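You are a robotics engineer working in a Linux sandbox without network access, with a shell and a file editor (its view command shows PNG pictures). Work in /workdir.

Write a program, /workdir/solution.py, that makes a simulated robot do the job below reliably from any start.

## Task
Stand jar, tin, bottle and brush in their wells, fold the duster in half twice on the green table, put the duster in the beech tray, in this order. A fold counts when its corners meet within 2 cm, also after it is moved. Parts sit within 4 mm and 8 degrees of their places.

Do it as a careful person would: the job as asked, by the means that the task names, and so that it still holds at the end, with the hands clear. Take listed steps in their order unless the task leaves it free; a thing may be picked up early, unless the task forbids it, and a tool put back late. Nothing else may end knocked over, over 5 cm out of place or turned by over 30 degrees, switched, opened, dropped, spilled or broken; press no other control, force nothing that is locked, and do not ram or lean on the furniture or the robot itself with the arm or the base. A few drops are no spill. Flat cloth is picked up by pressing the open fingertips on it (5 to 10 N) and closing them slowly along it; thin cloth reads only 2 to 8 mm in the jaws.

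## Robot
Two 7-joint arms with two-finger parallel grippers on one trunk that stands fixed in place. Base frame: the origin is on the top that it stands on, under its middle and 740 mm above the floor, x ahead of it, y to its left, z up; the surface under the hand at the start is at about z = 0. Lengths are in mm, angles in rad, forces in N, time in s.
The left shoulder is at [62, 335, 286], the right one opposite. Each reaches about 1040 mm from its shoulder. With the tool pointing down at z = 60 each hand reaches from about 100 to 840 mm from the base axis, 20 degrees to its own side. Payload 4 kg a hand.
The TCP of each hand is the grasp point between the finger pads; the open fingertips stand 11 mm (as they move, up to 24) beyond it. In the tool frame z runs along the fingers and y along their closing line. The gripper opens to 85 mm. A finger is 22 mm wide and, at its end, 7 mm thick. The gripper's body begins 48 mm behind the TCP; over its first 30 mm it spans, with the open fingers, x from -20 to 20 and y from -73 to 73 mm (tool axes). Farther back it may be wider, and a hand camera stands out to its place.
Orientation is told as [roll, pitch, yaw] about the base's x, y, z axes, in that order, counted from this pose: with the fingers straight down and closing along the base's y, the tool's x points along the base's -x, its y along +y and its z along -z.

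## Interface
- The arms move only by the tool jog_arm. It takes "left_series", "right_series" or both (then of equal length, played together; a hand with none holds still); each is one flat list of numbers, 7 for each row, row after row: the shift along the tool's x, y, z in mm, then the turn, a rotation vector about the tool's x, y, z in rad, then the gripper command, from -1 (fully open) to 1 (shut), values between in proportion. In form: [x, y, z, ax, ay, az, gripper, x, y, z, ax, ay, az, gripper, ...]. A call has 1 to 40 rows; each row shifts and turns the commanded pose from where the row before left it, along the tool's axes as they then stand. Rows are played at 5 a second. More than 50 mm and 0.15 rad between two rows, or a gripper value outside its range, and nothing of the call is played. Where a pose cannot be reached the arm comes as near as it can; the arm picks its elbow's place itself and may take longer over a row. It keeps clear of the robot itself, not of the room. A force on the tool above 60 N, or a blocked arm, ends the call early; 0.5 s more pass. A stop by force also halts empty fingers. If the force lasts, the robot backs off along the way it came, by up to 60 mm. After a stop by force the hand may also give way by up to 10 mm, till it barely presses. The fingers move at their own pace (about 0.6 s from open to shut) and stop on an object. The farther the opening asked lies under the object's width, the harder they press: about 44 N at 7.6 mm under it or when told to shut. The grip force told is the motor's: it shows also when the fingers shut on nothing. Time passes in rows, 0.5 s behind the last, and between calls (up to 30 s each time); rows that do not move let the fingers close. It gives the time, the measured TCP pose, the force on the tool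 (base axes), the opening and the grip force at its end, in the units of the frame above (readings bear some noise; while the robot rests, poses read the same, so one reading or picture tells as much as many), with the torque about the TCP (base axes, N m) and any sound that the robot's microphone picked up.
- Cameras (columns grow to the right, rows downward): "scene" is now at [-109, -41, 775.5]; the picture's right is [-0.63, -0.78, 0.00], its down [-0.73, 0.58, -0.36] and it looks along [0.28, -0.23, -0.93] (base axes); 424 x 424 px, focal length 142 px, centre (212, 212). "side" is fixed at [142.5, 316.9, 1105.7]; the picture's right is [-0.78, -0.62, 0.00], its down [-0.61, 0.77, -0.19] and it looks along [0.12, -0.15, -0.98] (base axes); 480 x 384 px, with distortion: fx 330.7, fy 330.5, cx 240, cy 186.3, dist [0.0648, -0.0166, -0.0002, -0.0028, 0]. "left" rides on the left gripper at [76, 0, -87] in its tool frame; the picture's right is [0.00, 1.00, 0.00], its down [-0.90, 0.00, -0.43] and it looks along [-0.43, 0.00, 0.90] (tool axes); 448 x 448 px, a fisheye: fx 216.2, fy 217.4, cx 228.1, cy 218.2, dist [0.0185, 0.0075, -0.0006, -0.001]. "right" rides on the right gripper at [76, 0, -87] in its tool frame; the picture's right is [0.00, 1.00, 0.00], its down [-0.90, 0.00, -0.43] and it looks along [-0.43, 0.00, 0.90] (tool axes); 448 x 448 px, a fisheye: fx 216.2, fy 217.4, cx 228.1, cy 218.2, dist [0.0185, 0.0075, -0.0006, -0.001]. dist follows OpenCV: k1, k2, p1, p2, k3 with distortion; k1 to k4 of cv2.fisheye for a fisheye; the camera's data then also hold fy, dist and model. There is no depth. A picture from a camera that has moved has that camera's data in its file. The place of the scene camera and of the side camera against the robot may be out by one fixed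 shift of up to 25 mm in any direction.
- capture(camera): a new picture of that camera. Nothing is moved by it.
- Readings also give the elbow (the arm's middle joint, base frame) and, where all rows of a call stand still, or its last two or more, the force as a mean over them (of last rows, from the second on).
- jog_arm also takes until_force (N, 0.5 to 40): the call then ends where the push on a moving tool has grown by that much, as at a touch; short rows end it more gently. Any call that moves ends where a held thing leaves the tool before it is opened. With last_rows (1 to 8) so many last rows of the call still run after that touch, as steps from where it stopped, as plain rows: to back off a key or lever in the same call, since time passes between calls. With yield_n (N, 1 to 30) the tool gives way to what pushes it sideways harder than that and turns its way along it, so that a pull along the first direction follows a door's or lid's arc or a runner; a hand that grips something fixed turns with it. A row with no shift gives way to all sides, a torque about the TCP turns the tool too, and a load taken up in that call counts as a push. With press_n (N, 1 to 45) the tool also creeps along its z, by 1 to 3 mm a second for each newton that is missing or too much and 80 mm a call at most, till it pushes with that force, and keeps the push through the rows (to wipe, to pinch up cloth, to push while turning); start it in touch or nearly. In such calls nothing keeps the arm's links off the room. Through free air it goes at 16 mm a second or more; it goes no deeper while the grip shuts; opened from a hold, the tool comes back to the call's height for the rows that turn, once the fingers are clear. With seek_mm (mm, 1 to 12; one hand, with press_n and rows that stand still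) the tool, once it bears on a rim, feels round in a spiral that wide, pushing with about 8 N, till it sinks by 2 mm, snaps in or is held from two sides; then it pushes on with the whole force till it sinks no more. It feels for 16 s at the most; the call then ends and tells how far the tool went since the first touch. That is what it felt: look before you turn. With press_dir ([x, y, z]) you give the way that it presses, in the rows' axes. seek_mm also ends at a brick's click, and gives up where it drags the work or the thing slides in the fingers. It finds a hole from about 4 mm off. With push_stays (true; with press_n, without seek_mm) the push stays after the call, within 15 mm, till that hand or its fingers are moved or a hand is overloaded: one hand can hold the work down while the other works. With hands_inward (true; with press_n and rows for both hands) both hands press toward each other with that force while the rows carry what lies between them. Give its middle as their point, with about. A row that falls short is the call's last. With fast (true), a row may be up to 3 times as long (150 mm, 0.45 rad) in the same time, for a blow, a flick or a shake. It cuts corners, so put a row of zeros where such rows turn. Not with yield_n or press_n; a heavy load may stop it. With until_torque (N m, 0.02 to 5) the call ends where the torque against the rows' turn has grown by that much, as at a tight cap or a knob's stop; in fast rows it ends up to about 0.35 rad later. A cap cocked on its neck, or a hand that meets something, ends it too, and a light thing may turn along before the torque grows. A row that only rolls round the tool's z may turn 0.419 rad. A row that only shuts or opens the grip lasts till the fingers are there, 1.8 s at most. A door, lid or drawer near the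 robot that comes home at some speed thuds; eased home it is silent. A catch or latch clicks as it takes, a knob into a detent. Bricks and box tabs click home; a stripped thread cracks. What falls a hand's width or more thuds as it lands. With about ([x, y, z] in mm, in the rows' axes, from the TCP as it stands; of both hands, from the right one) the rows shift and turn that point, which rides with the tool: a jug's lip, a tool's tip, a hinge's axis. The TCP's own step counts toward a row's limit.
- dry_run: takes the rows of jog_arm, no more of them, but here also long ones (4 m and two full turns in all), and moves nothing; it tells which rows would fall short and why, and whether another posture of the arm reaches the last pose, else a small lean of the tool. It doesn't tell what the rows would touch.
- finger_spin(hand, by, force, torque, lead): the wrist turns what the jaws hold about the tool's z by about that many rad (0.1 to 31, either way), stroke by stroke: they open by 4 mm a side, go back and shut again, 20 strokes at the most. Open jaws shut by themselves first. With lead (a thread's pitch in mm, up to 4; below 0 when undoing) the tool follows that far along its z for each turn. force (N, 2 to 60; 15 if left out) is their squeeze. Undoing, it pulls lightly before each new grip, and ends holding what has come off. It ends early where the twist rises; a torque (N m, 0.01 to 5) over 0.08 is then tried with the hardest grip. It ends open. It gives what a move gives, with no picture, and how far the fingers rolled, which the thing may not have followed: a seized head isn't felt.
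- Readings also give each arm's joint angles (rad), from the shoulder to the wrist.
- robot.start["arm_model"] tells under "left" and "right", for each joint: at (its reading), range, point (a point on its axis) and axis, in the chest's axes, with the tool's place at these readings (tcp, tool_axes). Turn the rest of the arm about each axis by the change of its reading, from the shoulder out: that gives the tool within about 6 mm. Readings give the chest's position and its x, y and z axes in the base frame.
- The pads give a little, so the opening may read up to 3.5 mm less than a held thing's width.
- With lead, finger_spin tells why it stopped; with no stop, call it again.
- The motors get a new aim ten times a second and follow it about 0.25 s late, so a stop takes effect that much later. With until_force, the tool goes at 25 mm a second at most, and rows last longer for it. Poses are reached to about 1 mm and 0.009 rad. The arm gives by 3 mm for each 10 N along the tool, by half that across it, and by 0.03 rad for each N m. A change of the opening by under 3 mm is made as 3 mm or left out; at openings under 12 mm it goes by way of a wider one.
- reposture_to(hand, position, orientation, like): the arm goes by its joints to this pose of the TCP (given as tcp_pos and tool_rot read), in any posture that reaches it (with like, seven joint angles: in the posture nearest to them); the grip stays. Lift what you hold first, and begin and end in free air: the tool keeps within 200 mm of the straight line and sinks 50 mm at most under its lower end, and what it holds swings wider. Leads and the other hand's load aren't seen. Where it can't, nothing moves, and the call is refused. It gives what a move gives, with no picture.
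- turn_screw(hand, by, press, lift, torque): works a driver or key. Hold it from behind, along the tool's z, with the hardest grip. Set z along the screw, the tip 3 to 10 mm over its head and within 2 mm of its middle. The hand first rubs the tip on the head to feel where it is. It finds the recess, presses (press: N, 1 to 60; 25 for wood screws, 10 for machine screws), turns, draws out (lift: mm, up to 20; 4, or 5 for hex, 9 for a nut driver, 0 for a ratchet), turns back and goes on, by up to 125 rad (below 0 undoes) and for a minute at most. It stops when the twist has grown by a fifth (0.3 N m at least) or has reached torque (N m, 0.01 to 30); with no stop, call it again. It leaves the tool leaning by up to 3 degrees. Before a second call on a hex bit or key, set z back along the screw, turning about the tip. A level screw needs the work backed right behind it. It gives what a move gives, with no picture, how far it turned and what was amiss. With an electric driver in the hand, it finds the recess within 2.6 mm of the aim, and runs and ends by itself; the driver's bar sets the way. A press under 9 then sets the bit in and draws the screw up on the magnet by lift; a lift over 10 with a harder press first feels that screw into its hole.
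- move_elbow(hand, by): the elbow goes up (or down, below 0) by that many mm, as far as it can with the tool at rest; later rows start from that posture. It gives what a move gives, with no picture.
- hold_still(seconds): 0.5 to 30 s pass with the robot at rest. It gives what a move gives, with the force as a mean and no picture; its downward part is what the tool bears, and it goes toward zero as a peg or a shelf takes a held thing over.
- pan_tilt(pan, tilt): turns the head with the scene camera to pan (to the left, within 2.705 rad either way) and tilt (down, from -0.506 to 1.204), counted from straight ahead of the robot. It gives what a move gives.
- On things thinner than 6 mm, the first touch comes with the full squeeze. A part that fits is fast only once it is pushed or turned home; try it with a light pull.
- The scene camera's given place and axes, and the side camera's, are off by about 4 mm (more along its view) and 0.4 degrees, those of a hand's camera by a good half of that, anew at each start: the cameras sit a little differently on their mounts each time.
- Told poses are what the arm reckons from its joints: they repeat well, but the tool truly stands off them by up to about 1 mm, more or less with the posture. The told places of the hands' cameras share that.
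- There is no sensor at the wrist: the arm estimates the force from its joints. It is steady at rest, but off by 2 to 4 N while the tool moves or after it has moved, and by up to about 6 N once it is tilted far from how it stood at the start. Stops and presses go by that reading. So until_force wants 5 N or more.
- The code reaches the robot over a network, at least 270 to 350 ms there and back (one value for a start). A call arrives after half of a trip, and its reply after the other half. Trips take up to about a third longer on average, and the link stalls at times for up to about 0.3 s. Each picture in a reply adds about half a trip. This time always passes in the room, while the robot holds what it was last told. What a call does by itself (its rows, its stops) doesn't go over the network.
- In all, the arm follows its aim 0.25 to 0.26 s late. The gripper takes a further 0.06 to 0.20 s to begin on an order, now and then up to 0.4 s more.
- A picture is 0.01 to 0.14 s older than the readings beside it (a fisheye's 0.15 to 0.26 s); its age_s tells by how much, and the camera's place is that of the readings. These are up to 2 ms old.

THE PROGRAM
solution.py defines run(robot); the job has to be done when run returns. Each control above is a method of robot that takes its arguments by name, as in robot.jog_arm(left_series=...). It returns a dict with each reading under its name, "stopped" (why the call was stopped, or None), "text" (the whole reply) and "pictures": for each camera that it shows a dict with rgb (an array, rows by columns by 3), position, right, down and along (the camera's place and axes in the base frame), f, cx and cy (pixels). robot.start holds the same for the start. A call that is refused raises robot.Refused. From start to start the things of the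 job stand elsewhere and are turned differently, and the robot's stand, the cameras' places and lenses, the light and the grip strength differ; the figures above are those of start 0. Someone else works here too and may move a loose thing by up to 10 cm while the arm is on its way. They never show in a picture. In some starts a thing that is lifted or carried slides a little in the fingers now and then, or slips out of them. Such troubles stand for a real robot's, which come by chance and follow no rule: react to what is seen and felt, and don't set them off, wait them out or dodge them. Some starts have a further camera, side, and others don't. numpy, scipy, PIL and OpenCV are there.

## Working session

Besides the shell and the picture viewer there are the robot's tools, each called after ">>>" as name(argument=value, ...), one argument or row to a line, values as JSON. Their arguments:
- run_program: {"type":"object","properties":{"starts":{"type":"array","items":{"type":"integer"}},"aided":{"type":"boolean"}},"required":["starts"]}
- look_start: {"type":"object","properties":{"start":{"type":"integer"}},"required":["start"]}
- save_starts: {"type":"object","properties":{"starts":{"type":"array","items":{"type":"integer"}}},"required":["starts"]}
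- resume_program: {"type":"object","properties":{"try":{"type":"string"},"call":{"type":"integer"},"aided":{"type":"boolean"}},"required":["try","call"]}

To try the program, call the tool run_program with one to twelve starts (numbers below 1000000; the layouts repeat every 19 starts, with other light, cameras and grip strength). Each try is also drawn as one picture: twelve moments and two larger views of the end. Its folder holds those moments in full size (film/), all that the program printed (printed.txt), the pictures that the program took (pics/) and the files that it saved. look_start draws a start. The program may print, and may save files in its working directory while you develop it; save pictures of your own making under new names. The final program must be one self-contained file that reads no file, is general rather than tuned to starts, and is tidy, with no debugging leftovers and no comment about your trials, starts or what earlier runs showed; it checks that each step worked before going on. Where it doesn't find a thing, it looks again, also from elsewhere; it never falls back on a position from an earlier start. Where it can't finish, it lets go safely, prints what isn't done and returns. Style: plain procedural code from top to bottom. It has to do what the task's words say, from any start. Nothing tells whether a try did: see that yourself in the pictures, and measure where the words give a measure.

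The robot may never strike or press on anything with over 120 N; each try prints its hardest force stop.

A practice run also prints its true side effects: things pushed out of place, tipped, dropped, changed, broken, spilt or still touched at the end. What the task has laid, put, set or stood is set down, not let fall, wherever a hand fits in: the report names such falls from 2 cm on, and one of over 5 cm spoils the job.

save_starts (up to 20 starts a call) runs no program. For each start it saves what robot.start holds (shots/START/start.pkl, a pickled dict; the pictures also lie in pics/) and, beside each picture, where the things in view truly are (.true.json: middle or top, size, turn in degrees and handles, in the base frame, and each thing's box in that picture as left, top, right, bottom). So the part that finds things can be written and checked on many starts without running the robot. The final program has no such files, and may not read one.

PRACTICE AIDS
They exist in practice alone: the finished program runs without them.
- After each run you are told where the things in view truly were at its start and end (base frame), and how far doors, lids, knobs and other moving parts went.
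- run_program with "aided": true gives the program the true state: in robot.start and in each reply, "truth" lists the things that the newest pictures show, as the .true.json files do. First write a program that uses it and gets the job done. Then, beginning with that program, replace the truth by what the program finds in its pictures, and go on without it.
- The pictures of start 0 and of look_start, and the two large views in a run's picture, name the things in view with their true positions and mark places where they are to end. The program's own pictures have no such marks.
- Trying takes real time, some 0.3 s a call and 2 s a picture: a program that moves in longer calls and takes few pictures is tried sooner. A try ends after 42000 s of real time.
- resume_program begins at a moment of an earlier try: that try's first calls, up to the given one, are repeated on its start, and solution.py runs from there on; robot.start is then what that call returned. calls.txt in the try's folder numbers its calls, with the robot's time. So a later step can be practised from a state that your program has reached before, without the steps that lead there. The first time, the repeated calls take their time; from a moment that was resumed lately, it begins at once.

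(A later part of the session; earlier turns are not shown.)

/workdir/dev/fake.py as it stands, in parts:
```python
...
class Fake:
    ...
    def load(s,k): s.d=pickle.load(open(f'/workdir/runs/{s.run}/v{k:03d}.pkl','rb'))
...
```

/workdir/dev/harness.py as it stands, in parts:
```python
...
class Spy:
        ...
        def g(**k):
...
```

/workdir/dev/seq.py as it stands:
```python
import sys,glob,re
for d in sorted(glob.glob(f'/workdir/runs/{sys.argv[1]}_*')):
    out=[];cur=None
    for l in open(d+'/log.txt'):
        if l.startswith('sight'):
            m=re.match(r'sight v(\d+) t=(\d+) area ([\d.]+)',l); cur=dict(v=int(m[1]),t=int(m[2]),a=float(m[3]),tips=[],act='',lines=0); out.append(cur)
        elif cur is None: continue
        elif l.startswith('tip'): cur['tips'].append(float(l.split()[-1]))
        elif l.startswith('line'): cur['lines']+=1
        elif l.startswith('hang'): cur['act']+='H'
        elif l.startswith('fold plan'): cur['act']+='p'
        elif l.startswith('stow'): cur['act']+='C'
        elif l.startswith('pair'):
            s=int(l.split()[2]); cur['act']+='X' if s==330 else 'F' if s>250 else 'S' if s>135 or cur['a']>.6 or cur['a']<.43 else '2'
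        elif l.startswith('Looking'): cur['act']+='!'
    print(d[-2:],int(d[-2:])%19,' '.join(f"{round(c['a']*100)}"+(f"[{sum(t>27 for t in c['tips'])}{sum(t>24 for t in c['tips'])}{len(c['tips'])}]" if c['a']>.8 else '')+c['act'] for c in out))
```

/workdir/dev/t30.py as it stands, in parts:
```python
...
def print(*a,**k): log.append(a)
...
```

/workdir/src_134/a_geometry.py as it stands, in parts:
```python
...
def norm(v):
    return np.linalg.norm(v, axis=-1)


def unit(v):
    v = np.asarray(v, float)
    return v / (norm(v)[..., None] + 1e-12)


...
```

```bash
cd /workdir && python3 dev/jg.py | cut -c1-130; python3 dev/seq.py 134; python3 dev/seq.py 132
```

```text
134_91t67      g    9 | u -15.6 v  -3.9 diag -18.8 h  -2.4 cross 0.00 | (-17,-4,z3) (-23,-7,z1) (-23,-4,z5) (-16,-8,z5) 
132_82t74      g   11 | u   7.6 v   6.0 diag   6.1 h   nan cross 1.02 | (7,-5,z3) (-1,-3,z8) (7,1,z2) (1,2,z1) ?
132_74t42      g   11 | u   2.0 v   3.0 diag  -0.3 h   nan cross 1.02 | (-2,-0,z2) (-4,3,z3) (0,-0,z5) (-4,-8,z1) ?
132_82q69      g   12 | u   4.7 v   5.2 diag   4.3 h   nan cross 1.02 | (-4,-7,z3) (-3,-2,z5) (4,1,z1) (-6,3,z1) ?
134_88q56      g   13 | u   5.7 v   2.7 diag   4.2 h   2.3 cross 1.02 | (-6,2,z1) (-1,0,z9) (4,3,z8) (1,-0,z6) 
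129_59q24      g   13 | u   1.4 v   6.6 diag   1.5 h   nan cross 1.02 | (-1,5,z9) (-6,4,z2) (0,-3,z1) (-1,-2,z12) ?
128_40s57      g   14 | u   2.6 v   1.2 diag  -4.2 h   nan cross 1.02 | (-3,-5,z2) (-2,-4,z3) (4,-15,z7) (-6,-7,z1) ?
134_89q63      g   14 | u   3.4 v   8.1 diag   6.1 h   0.7 cross 1.02 | (-10,6,z1) (3,3,z1) (2,9,z5) (1,2,z9) 
134_89q60      g   14 | u   4.9 v   4.6 diag   4.5 h   1.4 cross 1.02 | (-9,4,z1) (4,1,z1) (4,6,z5) (0,2,z8) 
132_74q37      g   14 | u   2.8 v   2.3 diag   0.0 h   nan cross 1.02 | (-3,-1,z1) (-2,2,z2) (-0,0,z4) (-0,-12,z1) ?
134_89T66      g   15 | u   5.2 v   1.0 diag   1.3 h   4.1 cross 1.02 | (-0,-1,z12) (5,-1,z10) (4,1,z1) (-6,-3,z1) 
129_60q32      g   15 | u   5.7 v   8.2 diag   5.0 h   nan cross 1.02 | (1,3,z4) (-1,-4,z6) (-10,8,z2) (-0,-4,z1) ?
134_96t49      g   15 | u   9.0 v   4.9 diag   3.0 h   0.4 cross 1.02 | (9,-3,z3) (2,-2,z9) (-2,5,z1) (7,-8,z2) 
132_80q74      g   16 | u   7.0 v   2.4 diag   5.2 h   nan cross 1.02 | (7,-11,z1) (4,-2,z2) (6,1,z6) (1,-1,z12) ?
134_93t53      g   16 | u  12.3 v   1.9 diag   3.9 h   3.9 cross 1.02 | (-0,3,z10) (11,-8,z15) (11,-0,z3) (8,-5,z1) 
132_85q49      g   16 | u   2.4 v   2.7 diag   0.4 h   nan cross 1.02 | (-3,-0,z1) (0,0,z5) (-0,2,z7) (-1,-13,z1) ?
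134_87Q52      g   16 | u   2.8 v   3.7 diag   2.1 h   5.3 cross 1.02 | (-1,-7,z1) (-7,-6,z5) (2,3,z10) (-11,-4,z1) 
132_75t64      g   16 | u   3.8 v   5.7 diag   1.4 h   nan cross 1.02 | (0,4,z2) (-6,4,z5) (-1,-0,z15) (3,-7,z1) ?
128_39s53      g   17 | u  12.5 v  -2.8 diag   1.6 h   nan cross 1.01 | (11,-12,z14) (9,-20,z1) (1,-15,z1) (0,-7,z9) ?
134_93q47      g   17 | u   8.2 v   1.1 diag   4.8 h  -2.0 cross 1.02 | (-5,-5,z1) (7,-10,z1) (10,1,z2) (2,1,z4) 
132_79t57      g   18 | u  10.7 v   8.1 diag   7.5 h   nan cross 0.99 | (9,-2,z1) (-3,8,z1) (2,8,z10) (-3,-8,z9) ?
128_39s55      g   18 | u  11.5 v  -0.5 diag   3.0 h   nan cross 1.02 | (11,-7,z11) (8,-19,z1) (-1,-12,z1) (0,-3,z6) ?
128_41s54      g   18 | u   7.6 v   0.3 diag   1.5 h   nan cross 1.02 | (10,-7,z10) (1,-2,z7) (-1,-17,z1) (-6,-2,z1) ?
132_82q46      g   19 | u   2.3 v   6.5 diag   2.3 h   nan cross 1.02 | (-1,4,z1) (-5,-1,z3) (1,1,z15) (3,-11,z1) ?
132_85t54      g   19 | u   3.0 v   4.4 diag   0.0 h   nan cross 1.02 | (2,2,z1) (-2,5,z6) (0,4,z7) (3,-11,z1) ?
134_96q46      g   19 | u   8.5 v   1.8 diag   0.1 h   0.1 cross 1.02 | (7,-5,z1) (1,-2,z7) (1,-10,z1) (7,-19,z2) 
134_91q64      g   19 | u   3.7 v   1.6 diag  -3.0 h  -8.0 cross 1.02 | (-0,-2,z3) (-14,3,z1) (-0,-2,z5) (3,-5,z4) 
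128_40s41      g   19 | u   3.1 v   9.0 diag   2.4 h   nan cross 1.02 | (2,-0,z11) (-11,9,z4) (-10,6,z4) (-7,-9,z1) ?
128_42s56      g   19 | u  -1.8 v  11.7 diag  -4.4 h   nan cross 1.02 | (-17,8,z2) (-22,12,z3) (-9,4,z4) (-9,-2,z1) ?
128_46t47 19 none
128_55s57      g   19 | u   2.3 v   9.4 diag   3.7 h   nan cross 1.01 | (-3,2,z16) (-6,9,z8) (-4,8,z1) (3,-9,z4) ?
134_96q106     g   20 | u  15.6 v   3.0 diag   6.1 h  -7.2 cross 0.97 | (15,-4,z2) (1,-2,z9) (2,3,z1) (13,-14,z3) 
134_89q57      g   20 | u   7.6 v   2.0 diag   4.0 h  -0.2 cross 1.02 | (-13,3,z1) (5,-2,z1) (7,2,z3) (1,3,z7) 
132_84t41      g   20 | u   2.1 v   5.7 diag   1.5 h   nan cross 1.01 | (-2,-0,z21) (-5,3,z4) (-2,5,z2) (-1,-0,z1) ?
128_55s55      g   20 | u   3.1 v   8.8 diag   2.9 h   nan cross 1.02 | (-3,2,z16) (-6,6,z13) (-3,7,z2) (4,-10,z3) ?
134_87Q49      g   20 | u   2.0 v   4.1 diag   0.3 h   3.8 cross 1.02 | (0,4,z3) (-7,-4,z1) (-16,5,z1) (1,-0,z10) 
132_75q59      g   21 | u   6.7 v   4.0 diag   1.1 h   nan cross 1.02 | (2,1,z1) (-5,2,z4) (-2,1,z13) (6,-14,z1) ?
128_40q55      g   21 | u   6.9 v   2.1 diag  -0.6 h   nan cross 1.02 | (-7,-1,z2) (-1,-1,z5) (7,-14,z3) (-9,0,z1) ?
134_87q46      g   21 | u   2.7 v   3.9 diag   1.8 h   2.8 cross 1.02 | (-3,1,z2) (-7,-1,z5) (1,2,z10) (-18,4,z1) 
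134_96q100     g   22 | u   6.5 v   4.1 diag   2.8 h  13.2 cross 1.02 | (5,-3,z3) (-13,2,z1) (-0,3,z18) (6,-5,z4) 
132_80t79      g   22 | u  14.3 v   3.7 diag   6.8 h   nan cross 1.02 | (16,-11,z1) (11,-3,z2) (9,2,z6) (1,0,z13) ?
134_96T53      g   22 | u   4.0 v   0.8 diag  -0.8 h   1.4 cross 0.99 | (5,-11,z1) (-16,-5,z1) (-1,0,z6) (3,-9,z2) 
128_46s42      g   22 | u   7.1 v   4.4 diag   1.0 h   nan cross 1.02 | (8,-18,z5) (2,-10,z1) (-3,2,z10) (7,-19,z7) ?
134_93Q50      g   22 | u   6.0 v   5.8 diag   2.4 h   3.2 cross 1.02 | (0,0,z8) (5,-2,z10) (-2,5,z1) (-15,1,z1) 
128_41s52      g   22 | u   4.6 v   4.3 diag   4.2 h   nan cross 1.02 | (6,2,z2) (1,-1,z7) (5,-17,z1) (-7,2,z1) ?
134_96t109     g   22 | u  17.1 v  17.0 diag  12.5 h   0.4 cross 0.98 | (17,2,z5) (2,-1,z11) (2,18,z1) (13,5,z4) 
128_40s39      g   23 | u   1.4 v  10.4 diag   1.1 h   nan cross 1.02 | (2,1,z9) (-13,10,z3) (-11,7,z3) (-5,-12,z1) ?
134_93q79      g   23 | u   8.9 v   3.2 diag   2.7 h   2.5 cross 1.02 | (8,-2,z3) (7,-13,z1) (-10,2,z2) (-5,-7,z7) 
128_39q51      g   24 | u  13.3 v   2.0 diag   6.0 h   nan cross 1.00 | (12,-3,z3) (11,-19,z2) (-6,-1,z1) (-1,-4,z9) ?
134_88t62      g   24 | u   5.2 v  15.3 diag   6.4 h   0.0 cross 1.01 | (-10,18,z1) (-1,-1,z12) (2,7,z9) (-2,9,z7) 
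128_41q50      g   24 | u   4.7 v   4.7 diag   4.1 h   nan cross 1.02 | (6,2,z1) (-0,-2,z4) (6,-19,z1) (-7,1,z1) ?
132_79q52      g   25 | u   1.6 v  13.1 diag   7.4 h   nan cross 1.01 | (-10,4,z1) (-16,11,z1) (-5,13,z9) (-3,-9,z11) ?
134_92q49      g   25 | u  12.6 v  -5.1 diag  -0.1 h   1.3 cross 0.00 | (11,-13,z6) (9,-25,z2) (-1,-9,z2) (-12,-16,z14) 
134_96Q103     g   25 | u   9.4 v   2.4 diag   1.1 h   2.2 cross 1.00 | (7,-6,z1) (-1,-1,z8) (-11,2,z2) (7,-16,z1) 
128_39t60      g   25 | u  19.0 v  -0.0 diag   8.2 h   nan cross 1.02 | (18,-3,z13) (19,-15,z3) (14,-2,z1) (2,1,z7) ?
128_46q38      g   26 | u   9.9 v   1.3 diag  -1.1 h   nan cross 1.02 | (9,-20,z2) (-3,-6,z1) (1,-0,z3) (12,-23,z3) ?
128_46s40      g   26 | u  10.2 v   1.1 diag  -0.6 h   nan cross 1.02 | (10,-20,z2) (-3,-6,z1) (1,-0,z3) (12,-23,z3) ?
134_88q59      g   26 | u   5.7 v  10.4 diag   0.6 h  -0.5 cross 1.02 | (-17,12,z2) (-0,-2,z7) (4,-2,z5) (0,-1,z4) 
128_55q53      g   26 | u   9.5 v   8.2 diag   1.9 h   nan cross 1.02 | (-4,2,z15) (-6,3,z14) (-2,5,z2) (10,-17,z4) ?
128_55t62      g   26 | u  18.2 v  10.1 diag   7.1 h   nan cross 1.02 | (-2,4,z13) (-2,11,z9) (4,10,z1) (17,-7,z11) ?
128_42s54      g   27 | u   0.3 v  13.7 diag  -2.7 h   nan cross 1.02 | (-18,12,z2) (-23,13,z2) (-4,2,z1) (-3,-6,z1) ?
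129_69s27      g   28 | u   2.2 v   6.6 diag   3.9 h   nan cross 1.02 | (-5,8,z6) (-25,6,z1) (1,2,z8) (3,5,z2) ?
134_93Q82      g   28 | u   4.5 v   1.2 diag  -1.5 h   1.2 cross 1.02 | (-0,-13,z2) (3,-19,z14) (-1,-1,z5) (-21,-7,z5) 
129_69s30      g   29 | u   1.9 v   5.8 diag   2.9 h   nan cross 1.02 | (-5,5,z7) (-25,4,z1) (1,1,z7) (4,4,z3) ?
132_84q36      g   29 | u   8.3 v   6.7 diag  -0.4 h   nan cross 1.02 | (-3,-2,z25) (-3,1,z2) (-0,-1,z1) (8,-17,z1) ?
134_87t55      g   30 | u   0.8 v   1.6 diag  -2.9 h -71.4 cross 0.00 | (-170,-18,z2) (-166,-20,z7) (-150,4,z3) (-166,-16,z1) 
129_69q24      g   30 | u   2.9 v  12.6 diag   3.7 h   nan cross 1.02 | (-5,13,z1) (-27,12,z1) (0,0,z5) (2,5,z1) ?
129_60t38      g   31 | u   5.4 v  21.2 diag  13.8 h   nan cross 0.00 | (5,-3,z9) (0,-3,z9) (-0,22,z4) (6,-8,z3) ?
134_88q80      g   31 | u   5.1 v   6.0 diag   3.2 h   5.3 cross 1.02 | (-0,-0,z13) (-25,-13,z1) (-1,5,z1) (2,-2,z1) 
134_94q66      g   32 | u   6.8 v  10.0 diag   2.6 h  -4.3 cross 1.02 | (4,2,z1) (4,-2,z3) (-4,1,z5) (-26,5,z11) 
128_42q52      g   33 | u   1.6 v  15.2 diag  -1.0 h   nan cross 1.02 | (-17,14,z1) (-21,15,z1) (-2,2,z1) (-0,-10,z1) ?
128_40q37      g   34 | u   2.0 v  18.3 diag  -0.3 h   nan cross 1.02 | (1,-2,z4) (-21,17,z3) (-20,18,z1) (-3,-11,z2) ?
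132_82t51      g   35 | u   2.1 v  20.7 diag   0.9 h   nan cross 1.02 | (-22,22,z1) (-29,16,z5) (1,1,z9) (-12,7,z1) ?
128_48s51      g   35 | u   0.2 v  18.3 diag   3.9 h   nan cross 1.02 | (-12,20,z9) (-5,1,z1) (-4,-9,z1) (-24,-14,z11) ?
128_43s54      g   36 | u  18.0 v   0.9 diag  -1.3 h   nan cross 1.02 | (-2,1,z4) (19,-20,z3) (15,-31,z1) (3,-23,z1) ?
128_42t61      g   36 | u  14.9 v   2.9 diag   3.7 h   nan cross 0.00 | (-159,31,z5) (-162,22,z9) (-151,30,z8) (-142,45,z1) ?
134_95q42      g   37 | u   1.8 v   1.8 diag  -0.9 h   0.2 cross 1.02 | (-2,2,z5) (1,-10,z2) (-1,-12,z1) (-28,-24,z3) 
128_43s52      g   38 | u  19.8 v   0.1 diag  -0.9 h   nan cross 1.02 | (-1,2,z3) (19,-22,z3) (16,-33,z1) (5,-24,z1) ?
128_51s51      g   39 | u   1.2 v  15.0 diag   3.3 h   nan cross 1.02 | (-5,9,z2) (-1,-22,z2) (-2,-3,z7) (-12,16,z1) ?
128_43q50      g   39 | u  21.0 v   1.2 diag   0.8 h   nan cross 1.02 | (1,1,z10) (19,-25,z11) (17,-34,z2) (3,-27,z1) ?
134_95T45      g   40 | u   4.9 v  18.2 diag  -1.1 h   1.6 cross 1.02 | (-23,20,z1) (4,-10,z4) (6,-5,z7) (-11,-17,z6) 
128_48s49      g   41 | u  -0.1 v  23.2 diag   5.4 h   nan cross 1.02 | (-16,23,z8) (-3,-1,z1) (-1,-12,z1) (-20,-17,z11) ?
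128_51s49      g   41 | u   0.7 v  15.1 diag   3.9 h   nan cross 1.02 | (-10,15,z3) (-0,-22,z2) (-3,-3,z1) (-19,16,z2) ?
129_59t30      g   45 | u  38.8 v   2.4 diag  13.8 h   nan cross 1.02 | (12,3,z10) (23,-1,z2) (41,-15,z2) (0,-1,z12) ?
129_59u33      g   45 | u  38.9 v   2.8 diag  14.7 h   nan cross 1.02 | (12,3,z10) (22,-1,z2) (41,-15,z2) (-0,-0,z12) ?
83 7 19H 42X 57S 44S 35H 45X 54X 46S 90[123]S 93[233]S 93[344]S 99[444]pF 51 51S 96[344]pF 51 51X 67S 41S 23H 32X 64S 84[000]
86 10 16H 25X 38S 40S 40H 42S 87[222]S 94[223]S 94[122]S 80S 79S 89[233]S 60S 91[333]S 75S 91[111]S 94[111]S 94[333]pF! 90[344]pF 502! 45S 46X 54S 51X 49S 96[000]
87 11 18H 43S 61S 91[122]S 96[344]S 94[223]S 98[334]S 94[333]S 98[444]pF 522 27C 27C 27C 27! 27H 33S 29X 25X 35H 27X 44X 71S 92[333]S 92[233]S 91[233]S 93[233]S 89[233]S 97[000]
88 12 20H 33X 59S 94[333]S 97[333]S 93[334]S 93[333]S 97[333]S 98[334]S 98[344]pF 512! 46S 47X 62S 80S 97[333]S 99[444]pF 512 27C 27C 26C 26 24H 31X 57S 97[444]pF 512 26 27
89 13 14H 36X 53S 95[444]pF 52 52S 40X 39X 40S 88[333]S 97[444]pF 52 52S 95[333]S 95[333]S 94[444]pF 512 26C 26C 26C 26C! 26C! 26C! 26! 26H 43X 85[333]S 99[000]
90 14 19H 25X 29X 56S 65S 78S 90[223]S 84[113]S 90[112]S 95[223]S 94[233]S 87[123]S 93[233]S 91[222]S 92[222]S 92[233]S 78S 20S 53H 48X 58S 83[333]S 70S 94[000]
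91 15 16X 46X 56S 93[122]S 97[344]S 96[233]S 94[233]S 97[244]S 90[223]S 99[344]pF 512 27C 26! 26H 35X 46S 61S 97[333]S 95[223]S 99[344]S 96[333]S 78S 76S 73S 96[000]
92 16 19H 37X 45S 95[444]S 93[222]S 96[333]S 94[333]S 95[122]S 95[333]S 95[333]pF 502 27C 32 32H 26H 22H 49S 85[555]S 99[334]S 97[444]S 98[344]S 98[334]S 97[334]S 98[334]pF 52 52S! 91[000]
93 17 22H! 21H 35X 31S 60S 76S 80S 96[222]S 95[223]S 94[333]S 96[444]pF 512 27C 27C 26C 22 24H 46S 462 80S 96[234]S 93[233]S 95[334]S 96[244]S 96[224]S 96[224]S 96[234]pF 522 27C 27 28
94 18 20H 39X 62S 92[222]S 98[444]pF 512! 48S 83[222]S 91[333]S 94[233]S 98[333]S 81[111]S 98[334]S 96[224]S 98[444]pF 522 27C 32 36H 45X 33X 45S 84[111]S 96[333]S 90[000]
95 0 17H 23X 66S 81[222]S 92[333]S 92[444]pF 502 27C 27! 27H 34X 51S 92[444]S 94[444]S 97[112]S 96[333]S 96[111]S 98[333]S 98[113]S 95[233]S 97[113]S 98[334]pF 50 50S 85[122]S 86[223]S 97[223]S 93[000]
96 1 19H 29S 63S 95[333]S 97[234]S 94[333]S 96[333]S 96[444]pF 512 27C 26C 24! 25! 25! 24! 24! 25! 25! 24 24H 48S 53S 71S 90[333]S 96[333]S 94[334]S 97[444]pF 512 27C 27C 26C 26C 27 28H 40X 47
73 16 20H 42S 45H 19H 48X 38H 44S 31X 62S 84[000]S 98[000]pF 52 52S! 88[000]S 97[000]pF 502 30 31H 39
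74 17 22H 41S 95[000]pF 52S 27C 26 26H! 19H 22H 36X 51S 72S 96[000]pF 512 30 30H 49S 39X 42S 45X 63
75 18 20H 39X 53S 90[000]S 93[000]pF 51 51S! 49S 89[000]S 90[000]pF 512 28 29H 40X 70S 94[000]pF 522 27C 26 26H 40
76 0 17H 40X 46X 67S 78S 86[000]S 95[000]pF 502 29 29H 35S 30X 29X 36S 77S 93[000]S 91[000]pF 51 51S 89[000]S 95[000]
77 1 19H 29X 40S 93[000]pF 512 28 28H 492 74S 66S 87[000]S 96[000]pF 51 52S 93[000]pF 52 52S 95[000]pF 51 51S 86[000]S 93[000]pF 50 50
78 2 16H 32X 92[000]S 95[000]pF 52 53S 96[000]pF 52 52S 97[000]pF 522 33 33S 27X 602 79
79 3 18H 47X 50S 51S 87[000]S 95[000]pF 52 52S 95[000]S 93[000]pF 51 52S 87[000]S 86[000]S 96[000]pF 522 27C 27 27H 34X 61
80 4 20H 26S 65S 98[000]pF 512 31 31H 36S 91[000]pS 96[000]pF 502 27C 26 26H 40X 48X 47
81 5 24H! 21H 29X 65S 96[000]pF 52 52S 42X 59S 57S 88[000]S 94[000]pF 522 29 30H 32S 32X 53S 50X 90[000]S 90[000]
82 6 27X 29S 70S 84[000]S 91[000]S 94[000]S 98[000]pF 522 27C 27 27H 18H 22H 29X 38X 65S 98[000]pF 522 26C 26 26
84 8 15H 39S 90[000]pF 502 27C 25 25H 50S 41X 47S 67S 84[000]S 91[000]pF 50 51S 47X 53S 80S 92[000]S 94[000]pF 51 51
85 9 21H 45X 44X 52H 33X 30S 38X 60S 91[000]pF 512 27C 26 26H 38X 33H 48X 48S 81[000]S 78
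```

```bash
cd /workdir && cat > dev/jh.py <<'E'
exec(open('/workdir/dev/lib.py').read())
R=pickle.load(open('/workdir/out/jf.pkl','rb')); R.sort(key=lambda r:r['g'])
X=[]
for r in R:
    q=r['q']; w=r['close']; out=-q['closed']; ways=q['ways']
    cr=[c for c in w['crosses'] if norm(c[1]-q['cross'])<15 and unit(c[2].sum(0))@out<-.8]
    if not cr: continue
    T=(r['C']-cr[0][1])@ways.T-24
    D=q['depths']; pred=264-2*D[:,0]
    print(f"{r['name']:14s} g {r['g']:3.0f} pred",pred.round(),'min',T.min(0).round(),'max',T.max(0).round(),'D',D.round().astype(int).tolist(), '' if r['way'] is None else int(abs(ways[0]@r['way'])<.7))
    X.append(np.r_[pred,T.min(0),T.max(0),r['g']])
X=np.array(X)
p=np.r_[X[:,0],X[:,1]]; m=np.r_[X[:,2],X[:,3]]
print(np.corrcoef(p,m)[0,1],np.polyfit(p,m,1),np.std(m),np.std(m-np.polyval(np.polyfit(p,m,1),p)))
E
python3 dev/jh.py | cut -c1-150
```

```text
132_82t74      g  11 pred [11.  0.] min [-1. -5.] max [7. 2.] D [[126, 131, 130], [132, 134, 136]] 
132_74t42      g  11 pred [-4. -4.] min [-4. -8.] max [0. 3.] D [[134, 132, 131], [134, 134, 134]] 
132_82q69      g  12 pred [ 2. -6.] min [-6. -7.] max [4. 3.] D [[131, 134, 134], [135, 138, 142]] 
134_88q56      g  13 pred [-0. -3.] min [-0. -6.] max [3. 4.] D [[132, 133, 134], [133, 136, 137]] 1
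129_59q24      g  13 pred [-4. -1.] min [-6. -3.] max [0. 5.] D [[134, 134, 132], [132, 134, 137]] 
128_40s57      g  14 pred [-3. -5.] min [ -6. -15.] max [ 4. -4.] D [[133, 136, 137], [134, 136, 137]] 
134_89q63      g  14 pred [10. -2.] min [  2. -10.] max [9. 3.] D [[127, 129, 129], [133, 135, 136]] 1
134_89q60      g  14 pred [ 3. -0.] min [ 1. -9.] max [6. 4.] D [[131, 131, 130], [132, 134, 135]] 1
132_74q37      g  14 pred [-5. -5.] min [ -3. -12.] max [-0.  2.] D [[134, 134, 134], [135, 136, 137]] 
134_89T66      g  15 pred [-3. -0.] min [-6. -3.] max [5. 1.] D [[134, 134, 135], [132, 129, 128]] 0
129_60q32      g  15 pred [-2.  6.] min [-10.  -4.] max [1. 8.] D [[133, 135, 135], [129, 132, 134]] 
134_96t49      g  15 pred [39.  4.] min [-8. -2.] max [5. 9.] D [[112, 132, 134], [130, 132, 132]] 1
132_80q74      g  16 pred [  8. -10.] min [  1. -11.] max [7. 1.] D [[128, 128, 130], [137, 137, 136]] 
134_93t53      g  16 pred [13. -6.] min [-0. -8.] max [11.  3.] D [[126, 128, 130], [135, 133, 129]] 0
132_85q49      g  16 pred [-1. -4.] min [ -3. -13.] max [0. 2.] D [[133, 132, 129], [134, 136, 137]] 
134_87Q52      g  16 pred [-14.  -7.] min [ -7. -11.] max [3. 2.] D [[139, 135, 133], [135, 136, 135]] 1
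132_75t64      g  16 pred [-7. -2.] min [-6. -7.] max [3. 4.] D [[135, 135, 134], [133, 134, 134]] 
128_39s53      g  17 pred [ -1. -18.] min [  0. -20.] max [11. -7.] D [[132, 136, 137], [141, 137, 132]] 
134_93q47      g  17 pred [-6. -5.] min [-10.  -5.] max [ 1. 10.] D [[135, 135, 132], [134, 137, 139]] 1
132_79t57      g  18 pred [1. 1.] min [-3. -8.] max [9. 8.] D [[132, 134, 135], [131, 133, 132]] 
128_39s55      g  18 pred [ -3. -19.] min [ -1. -19.] max [11. -3.] D [[133, 136, 138], [142, 137, 132]] 
128_41s54      g  18 pred [  2. -12.] min [ -6. -17.] max [10. -2.] D [[131, 130, 130], [138, 138, 134]] 
132_82q46      g  19 pred [-1.  1.] min [ -5. -11.] max [3. 4.] D [[133, 135, 134], [131, 134, 137]] 
132_85t54      g  19 pred [ 2. -7.] min [ -2. -11.] max [3. 5.] D [[131, 129, 127], [136, 135, 136]] 
134_96q46      g  19 pred [-21.   2.] min [-19.   1.] max [-2.  7.] D [[143, 138, 134], [131, 136, 137]] 1
134_91q64      g  19 pred [-7. -4.] min [ -5. -14.] max [3. 3.] D [[135, 136, 134], [134, 136, 138]] 1
128_40s41      g  19 pred [-5. -3.] min [-11.  -9.] max [2. 9.] D [[134, 134, 136], [134, 135, 136]] 
128_42s56      g  19 pred [-9.  0.] min [-22.  -2.] max [-9. 12.] D [[136, 135, 137], [132, 135, 137]] 
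128_55s57      g  19 pred [-4.  9.] min [-6. -9.] max [3. 9.] D [[134, 136, 136], [128, 132, 136]] 
134_96q106     g  20 pred [ 2. 10.] min [-14.   1.] max [ 3. 15.] D [[131, 130, 128], [127, 130, 129]] 1
134_89q57      g  20 pred [-2. -3.] min [ -2. -13.] max [3. 7.] D [[133, 133, 133], [134, 134, 135]] 1
132_84t41      g  20 pred [13.  1.] min [-5. -0.] max [-1.  5.] D [[126, 130, 133], [131, 133, 133]] 
128_55s55      g  20 pred [-2. 11.] min [ -6. -10.] max [4. 7.] D [[133, 136, 136], [126, 131, 136]] 
134_87Q49      g  20 pred [-11.  -5.] min [-16.  -4.] max [1. 5.] D [[137, 137, 137], [134, 135, 134]] 0
132_75q59      g  21 pred [-4. -9.] min [ -5. -14.] max [6. 2.] D [[134, 135, 135], [137, 136, 139]] 
128_40q55      g  21 pred [-5. -2.] min [ -9. -14.] max [7. 0.] D [[135, 136, 137], [133, 135, 137]] 
134_87q46      g  21 pred [-3. -8.] min [ -1. -18.] max [4. 1.] D [[133, 132, 132], [136, 136, 136]] 1
134_96q100     g  22 pred [-5.  0.] min [-13.  -5.] max [6. 3.] D [[135, 137, 137], [132, 134, 133]] 0
132_80t79      g  22 pred [12. -7.] min [  1. -11.] max [16.  2.] D [[126, 126, 126], [136, 135, 133]] 
134_96T53      g  22 pred [ 39. -13.] min [-16. -11.] max [5. 0.] D [[113, 118, 122], [138, 145, 135]] 0
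128_46s42      g  22 pred [  5. -10.] min [ -3. -19.] max [8. 2.] D [[129, 134, 136], [137, 138, 140]] 
134_93Q50      g  22 pred [-8. -3.] min [-15.  -2.] max [5. 5.] D [[136, 137, 138], [134, 131, 131]] 0
128_41s52      g  22 pred [ 3. -8.] min [ -7. -17.] max [6. 2.] D [[130, 130, 129], [136, 136, 133]] 
134_96t109     g  22 pred [ 8. 26.] min [-1.  2.] max [18. 17.] D [[128, 126, 126], [119, 122, 117]] 1
128_40s39      g  23 pred [-5. -8.] min [-13. -12.] max [ 2. 10.] D [[134, 134, 136], [136, 138, 136]] 
134_93q79      g  23 pred [-5. -6.] min [-10. -13.] max [8. 2.] D [[135, 137, 138], [135, 135, 134]] 0
128_39q51      g  24 pred [ -2. -11.] min [ -6. -19.] max [12. -1.] D [[133, 135, 136], [138, 134, 130]] 
134_88t62      g  24 pred [12.  2.] min [ -1. -10.] max [18.  2.] D [[126, 127, 131], [131, 131, 131]] 1
128_41q50      g  24 pred [ 4. -8.] min [ -7. -19.] max [6. 2.] D [[130, 130, 128], [136, 135, 131]] 
132_79q52      g  25 pred [-19.   5.] min [-16.  -9.] max [-3. 13.] D [[141, 139, 137], [130, 135, 138]] 
134_96Q103     g  25 pred [-7. -1.] min [-16. -11.] max [2. 7.] D [[135, 135, 133], [132, 135, 138]] 1
128_39t60      g  25 pred [26. -8.] min [  2. -15.] max [19.  1.] D [[119, 118, 122], [136, 132, 127]] 
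128_46q38      g  26 pred [ -0. -12.] min [ -3. -23.] max [12. -0.] D [[132, 134, 135], [138, 138, 140]] 
128_46s40      g  26 pred [ -1. -12.] min [ -3. -23.] max [12. -0.] D [[132, 133, 134], [138, 138, 140]] 
134_88q59      g  26 pred [-2. -6.] min [ -2. -17.] max [12.  4.] D [[133, 134, 134], [135, 135, 136]] 1
128_55q53      g  26 pred [-2.  7.] min [ -6. -17.] max [10.  5.] D [[133, 136, 136], [129, 131, 135]] 
128_55t62      g  26 pred [-3. 11.] min [-2. -7.] max [17. 11.] D [[133, 131, 124], [126, 127, 125]] 
128_42s54      g  27 pred [-8. -0.] min [-23.  -6.] max [-3. 13.] D [[136, 135, 137], [132, 135, 137]] 
129_69s27      g  28 pred [-12.  12.] min [-25.   2.] max [3. 8.] D [[138, 138, 134], [126, 127, 127]] 
134_93Q82      g  28 pred [-15. -10.] min [-19. -21.] max [-1.  3.] D [[140, 139, 137], [137, 138, 139]] 1
129_69s30      g  29 pred [-14.   9.] min [-25.   1.] max [4. 5.] D [[139, 139, 134], [127, 128, 128]] 
132_84q36      g  29 pred [ 9. -6.] min [ -3. -17.] max [8. 1.] D [[127, 132, 134], [135, 137, 137]] 
129_69q24      g  30 pred [-4. 11.] min [-27.   0.] max [ 2. 13.] D [[134, 134, 131], [126, 126, 126]] 
134_88q80      g  31 pred [-3.  8.] min [-25. -13.] max [2. 5.] D [[134, 136, 138], [128, 132, 131]] 0
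134_94q66      g  32 pred [ 5. -6.] min [ -2. -26.] max [5. 4.] D [[130, 134, 134], [135, 138, 138]] 1
128_42q52      g  33 pred [-11.  -4.] min [-21. -10.] max [-0. 15.] D [[137, 136, 136], [134, 136, 138]] 
128_40q37      g  34 pred [-10.   1.] min [-21. -11.] max [ 1. 18.] D [[137, 135, 137], [131, 135, 136]] 
132_82t51      g  35 pred [-19.  13.] min [-29.   1.] max [ 1. 22.] D [[142, 135, 127], [125, 130, 134]] 
128_48s51      g  35 pred [-4.  6.] min [-24. -14.] max [-4. 20.] D [[134, 136, 132], [129, 134, 136]] 
128_43s54      g  36 pred [ 16. -37.] min [ -2. -31.] max [19.  1.] D [[124, 132, 138], [151, 146, 137]] 
134_95q42      g  37 pred [-13.  -6.] min [-24. -28.] max [2. 1.] D [[138, 136, 135], [135, 137, 138]] 1
128_43s52      g  38 pred [ 17. -42.] min [ -1. -33.] max [19.  2.] D [[123, 132, 138], [153, 147, 137]] 
128_51s51      g  39 pred [ 8. -3.] min [-12. -22.] max [-1. 16.] D [[128, 134, 131], [133, 139, 139]] 
128_43q50      g  39 pred [ 13. -48.] min [  1. -34.] max [19.  1.] D [[125, 134, 138], [156, 150, 139]] 
134_95T45      g  40 pred [-3. -3.] min [-23. -17.] max [ 6. 20.] D [[134, 134, 136], [134, 133, 134]] 0
128_48s49      g  41 pred [-5.  3.] min [-20. -17.] max [-1. 23.] D [[135, 136, 132], [131, 135, 136]] 
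128_51s49      g  41 pred [3. 0.] min [-19. -22.] max [-0. 16.] D [[131, 136, 132], [132, 139, 138]] 
129_59t30      g  45 pred [93. -7.] min [  0. -15.] max [41.  3.] D [[85, 103, 114], [136, 131, 90]] 
129_59u33      g  45 pred [92. -6.] min [ -0. -15.] max [41.  3.] D [[86, 103, 114], [135, 132, 89]] 
0.5409622259799258 [  0.29985371 -10.04687564] 8.376076609014111 7.044673176856735
```

```bash
cd /workdir && cat > dev/ji.py <<'E'
import io,contextlib
with contextlib.redirect_stdout(io.StringIO()): exec(open('/workdir/dev/jg.py').read())
X=[];N=[]
for r in R:
    if 'f' not in r or r['f'][4]==0: continue
    q=r['q']; ways=q['ways']; D=q['depths']
    if r['way'] is not None and abs(ways[0]@r['way'])<.7: D=D[::-1]
    pu,pv,d,h,_=r['f']
    if np.isnan(h): h=max(r['C'][:,2].max()-r['gz']-6,0)
    X.append([pu,pv,d,h,*(264-2*D[:,0]),*(264-2*D[:,1]),r['g']]); N.append(r['name'])
X=np.array(X); g=X[:,-1]; pu,pv,d,h,a,b,a1,b1=X[:,:8].T; blunt=pu+pv-1.414*d
M=lambda *x:np.max(np.broadcast_arrays(*x),0)
def auc(e):
    good=g<19.5; return np.mean(e[good][:,None]<e[~good][None])
F=dict(old=np.hypot(M(pu,pv,blunt,6)*1.35+2,h+5))
for k in (0,.3,.5,.7,1):
  for kb in (0,.5,1):
    su,sv=M(pu,0)+k*M(-a,0),M(pv,0)+k*M(-b,0)
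    F[f'hyp k{k} kb{kb}']=np.sqrt(su**2+sv**2+M(h+5,0)**2*.7+(kb*M(blunt,0))**2)
    F[f'sum k{k} kb{kb}']=np.hypot(M(pu,pv,0)+k*M(-a,-b,0)+kb*M(blunt,0),M(h+5,0))
for n,e in sorted(F.items(),key=lambda x:-auc(x[1]))[:14]+[('old',F['old'])]: print(n,round(auc(e),3),round(np.corrcoef(e,np.minimum(g,40))[0,1],2),np.polyfit(e,np.minimum(g,40),1).round(2))
e=max(F.values(),key=auc)
for i in np.argsort(e): print(N[i],round(e[i],1),round(g[i]),X[i,:6].round())
E
python3 dev/ji.py | head -70
```

```text
hyp k1 kb0.5 0.817 0.68 [ 0.64 11.1 ]
hyp k1 kb1 0.815 0.71 [ 0.61 10.42]
hyp k0.7 kb1 0.808 0.73 [0.7  9.67]
hyp k0.7 kb0.5 0.806 0.7 [0.77 9.91]
hyp k1 kb0 0.805 0.66 [ 0.63 11.59]
sum k0.7 kb1 0.801 0.73 [ 0.42 12.1 ]
hyp k0.5 kb1 0.797 0.73 [0.73 9.9 ]
hyp k0.7 kb0 0.797 0.68 [ 0.78 10.32]
sum k1 kb1 0.795 0.71 [ 0.36 12.8 ]
hyp k0.5 kb0.5 0.792 0.7 [ 0.81 10.05]
sum k0.7 kb0.5 0.79 0.7 [ 0.48 12.36]
sum k1 kb0.5 0.787 0.67 [ 0.4  13.32]
hyp k0.3 kb1 0.786 0.71 [ 0.72 10.62]
sum k0.5 kb1 0.784 0.73 [ 0.45 11.77]
old 0.75 0.68 [ 0.63 10.66]
134_89q60 8.9 14 [ 5.  5.  4.  1. -0.  3.]
132_85q49 9.2 16 [ 2.  3.  0.  1. -1. -4.]
132_74t42 10.3 11 [ 2.  3. -0.  0. -4. -4.]
128_40s57 10.6 14 [ 3.  1. -4.  1. -3. -5.]
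134_89q63 10.7 14 [ 3.  8.  6.  1. -2. 10.]
134_88q56 10.8 13 [ 6.  3.  4.  2. -3. -0.]
132_82t74 11.5 11 [ 8.  6.  6.  2. 11.  0.]
132_74q37 11.6 14 [ 3.  2.  0.  0. -5. -5.]
134_89T66 11.6 15 [ 5.  1.  1.  4. -3. -0.]
134_91q64 12.1 19 [ 4.  2. -3. -8. -4. -7.]
134_96t49 12.2 15 [ 9.  5.  3.  0.  4. 39.]
134_89q57 12.5 20 [ 8.  2.  4. -0. -3. -2.]
129_60q32 12.5 15 [ 6.  8.  5.  0. -2.  6.]
129_59q24 13.2 13 [ 1.  7.  2.  6. -4. -1.]
132_82q69 13.3 12 [ 5.  5.  4.  0.  2. -6.]
132_85t54 13.5 19 [ 3.  4.  0.  1.  2. -7.]
134_88q80 13.9 31 [ 5.  6.  3.  5. -3.  8.]
128_41q50 13.9 24 [ 5.  5.  4.  0.  4. -8.]
132_82q46 14.1 19 [ 2.  6.  2.  9. -1.  1.]
128_41s52 14.3 22 [ 5.  4.  4.  1.  3. -8.]
128_40q55 14.3 21 [ 7.  2. -1.  0. -5. -2.]
134_87q46 14.6 21 [ 3.  4.  2.  3. -8. -3.]
134_93q47 15.0 17 [ 8.  1.  5. -2. -5. -6.]
134_96T53 15.3 22 [  4.   1.  -1.   1.  39. -13.]
129_69q24 15.6 30 [ 3. 13.  4.  0. -4. 11.]
134_96Q103 15.7 25 [ 9.  2.  1.  2. -1. -7.]
132_79t57 15.9 18 [11.  8.  8.  4.  1.  1.]
128_41s54 16.4 18 [  8.   0.   1.   4.   2. -12.]
128_51s49 16.5 41 [ 1. 15.  4.  0.  3.  0.]
129_69s27 16.6 28 [  2.   7.   4.   2. -12.  12.]
134_96q106 16.6 20 [16.  3.  6. -7. 10.  2.]
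128_55s55 16.7 20 [ 3.  9.  3. 10. -2. 11.]
132_80q74 16.7 16 [  7.   2.   5.   6.   8. -10.]
134_93t53 16.9 16 [12.  2.  4.  4. 13. -6.]
128_55s57 17.0 19 [ 2.  9.  4. 10. -4.  9.]
128_42s56 17.2 19 [-2. 12. -4.  0. -9.  0.]
134_87Q49 17.2 20 [  2.   4.   0.   4. -11.  -5.]
128_40s41 17.2 19 [ 3.  9.  2.  5. -5. -3.]
134_95q42 17.4 37 [  2.   2.  -1.   0.  -6. -13.]
134_94q66 17.4 32 [ 7. 10.  3. -4. -6.  5.]
134_88t62 17.6 24 [ 5. 15.  6.  0.  2. 12.]
129_69s30 17.9 29 [  2.   6.   3.   1. -14.   9.]
132_75t64 18.0 16 [ 4.  6.  1.  9. -7. -2.]
132_84t41 18.0 20 [ 2.  6.  1. 15. 13.  1.]
134_93Q50 18.1 22 [ 6.  6.  2.  3. -8. -3.]
134_93q79 18.2 23 [ 9.  3.  3.  2. -5. -6.]
128_46q38 18.3 26 [ 10.   1.  -1.   0.  -0. -12.]
128_46s40 18.6 26 [ 10.   1.  -1.   0.  -1. -12.]
128_46s42 18.7 22 [  7.   4.   1.   4.   5. -10.]
128_42s54 18.8 27 [ 0. 14. -3.  0. -8. -0.]
128_51s51 19.3 39 [ 1. 15.  3.  1.  8. -3.]
134_88q59 19.5 26 [ 6. 10.  1. -1. -6. -2.]
128_55q53 19.7 26 [ 9.  8.  2.  9. -2.  7.]
134_96q100 20.0 22 [ 6.  4.  3. 13. -5.  0.]
132_75q59 20.2 21 [ 7.  4.  1.  7. -4. -9.]
```

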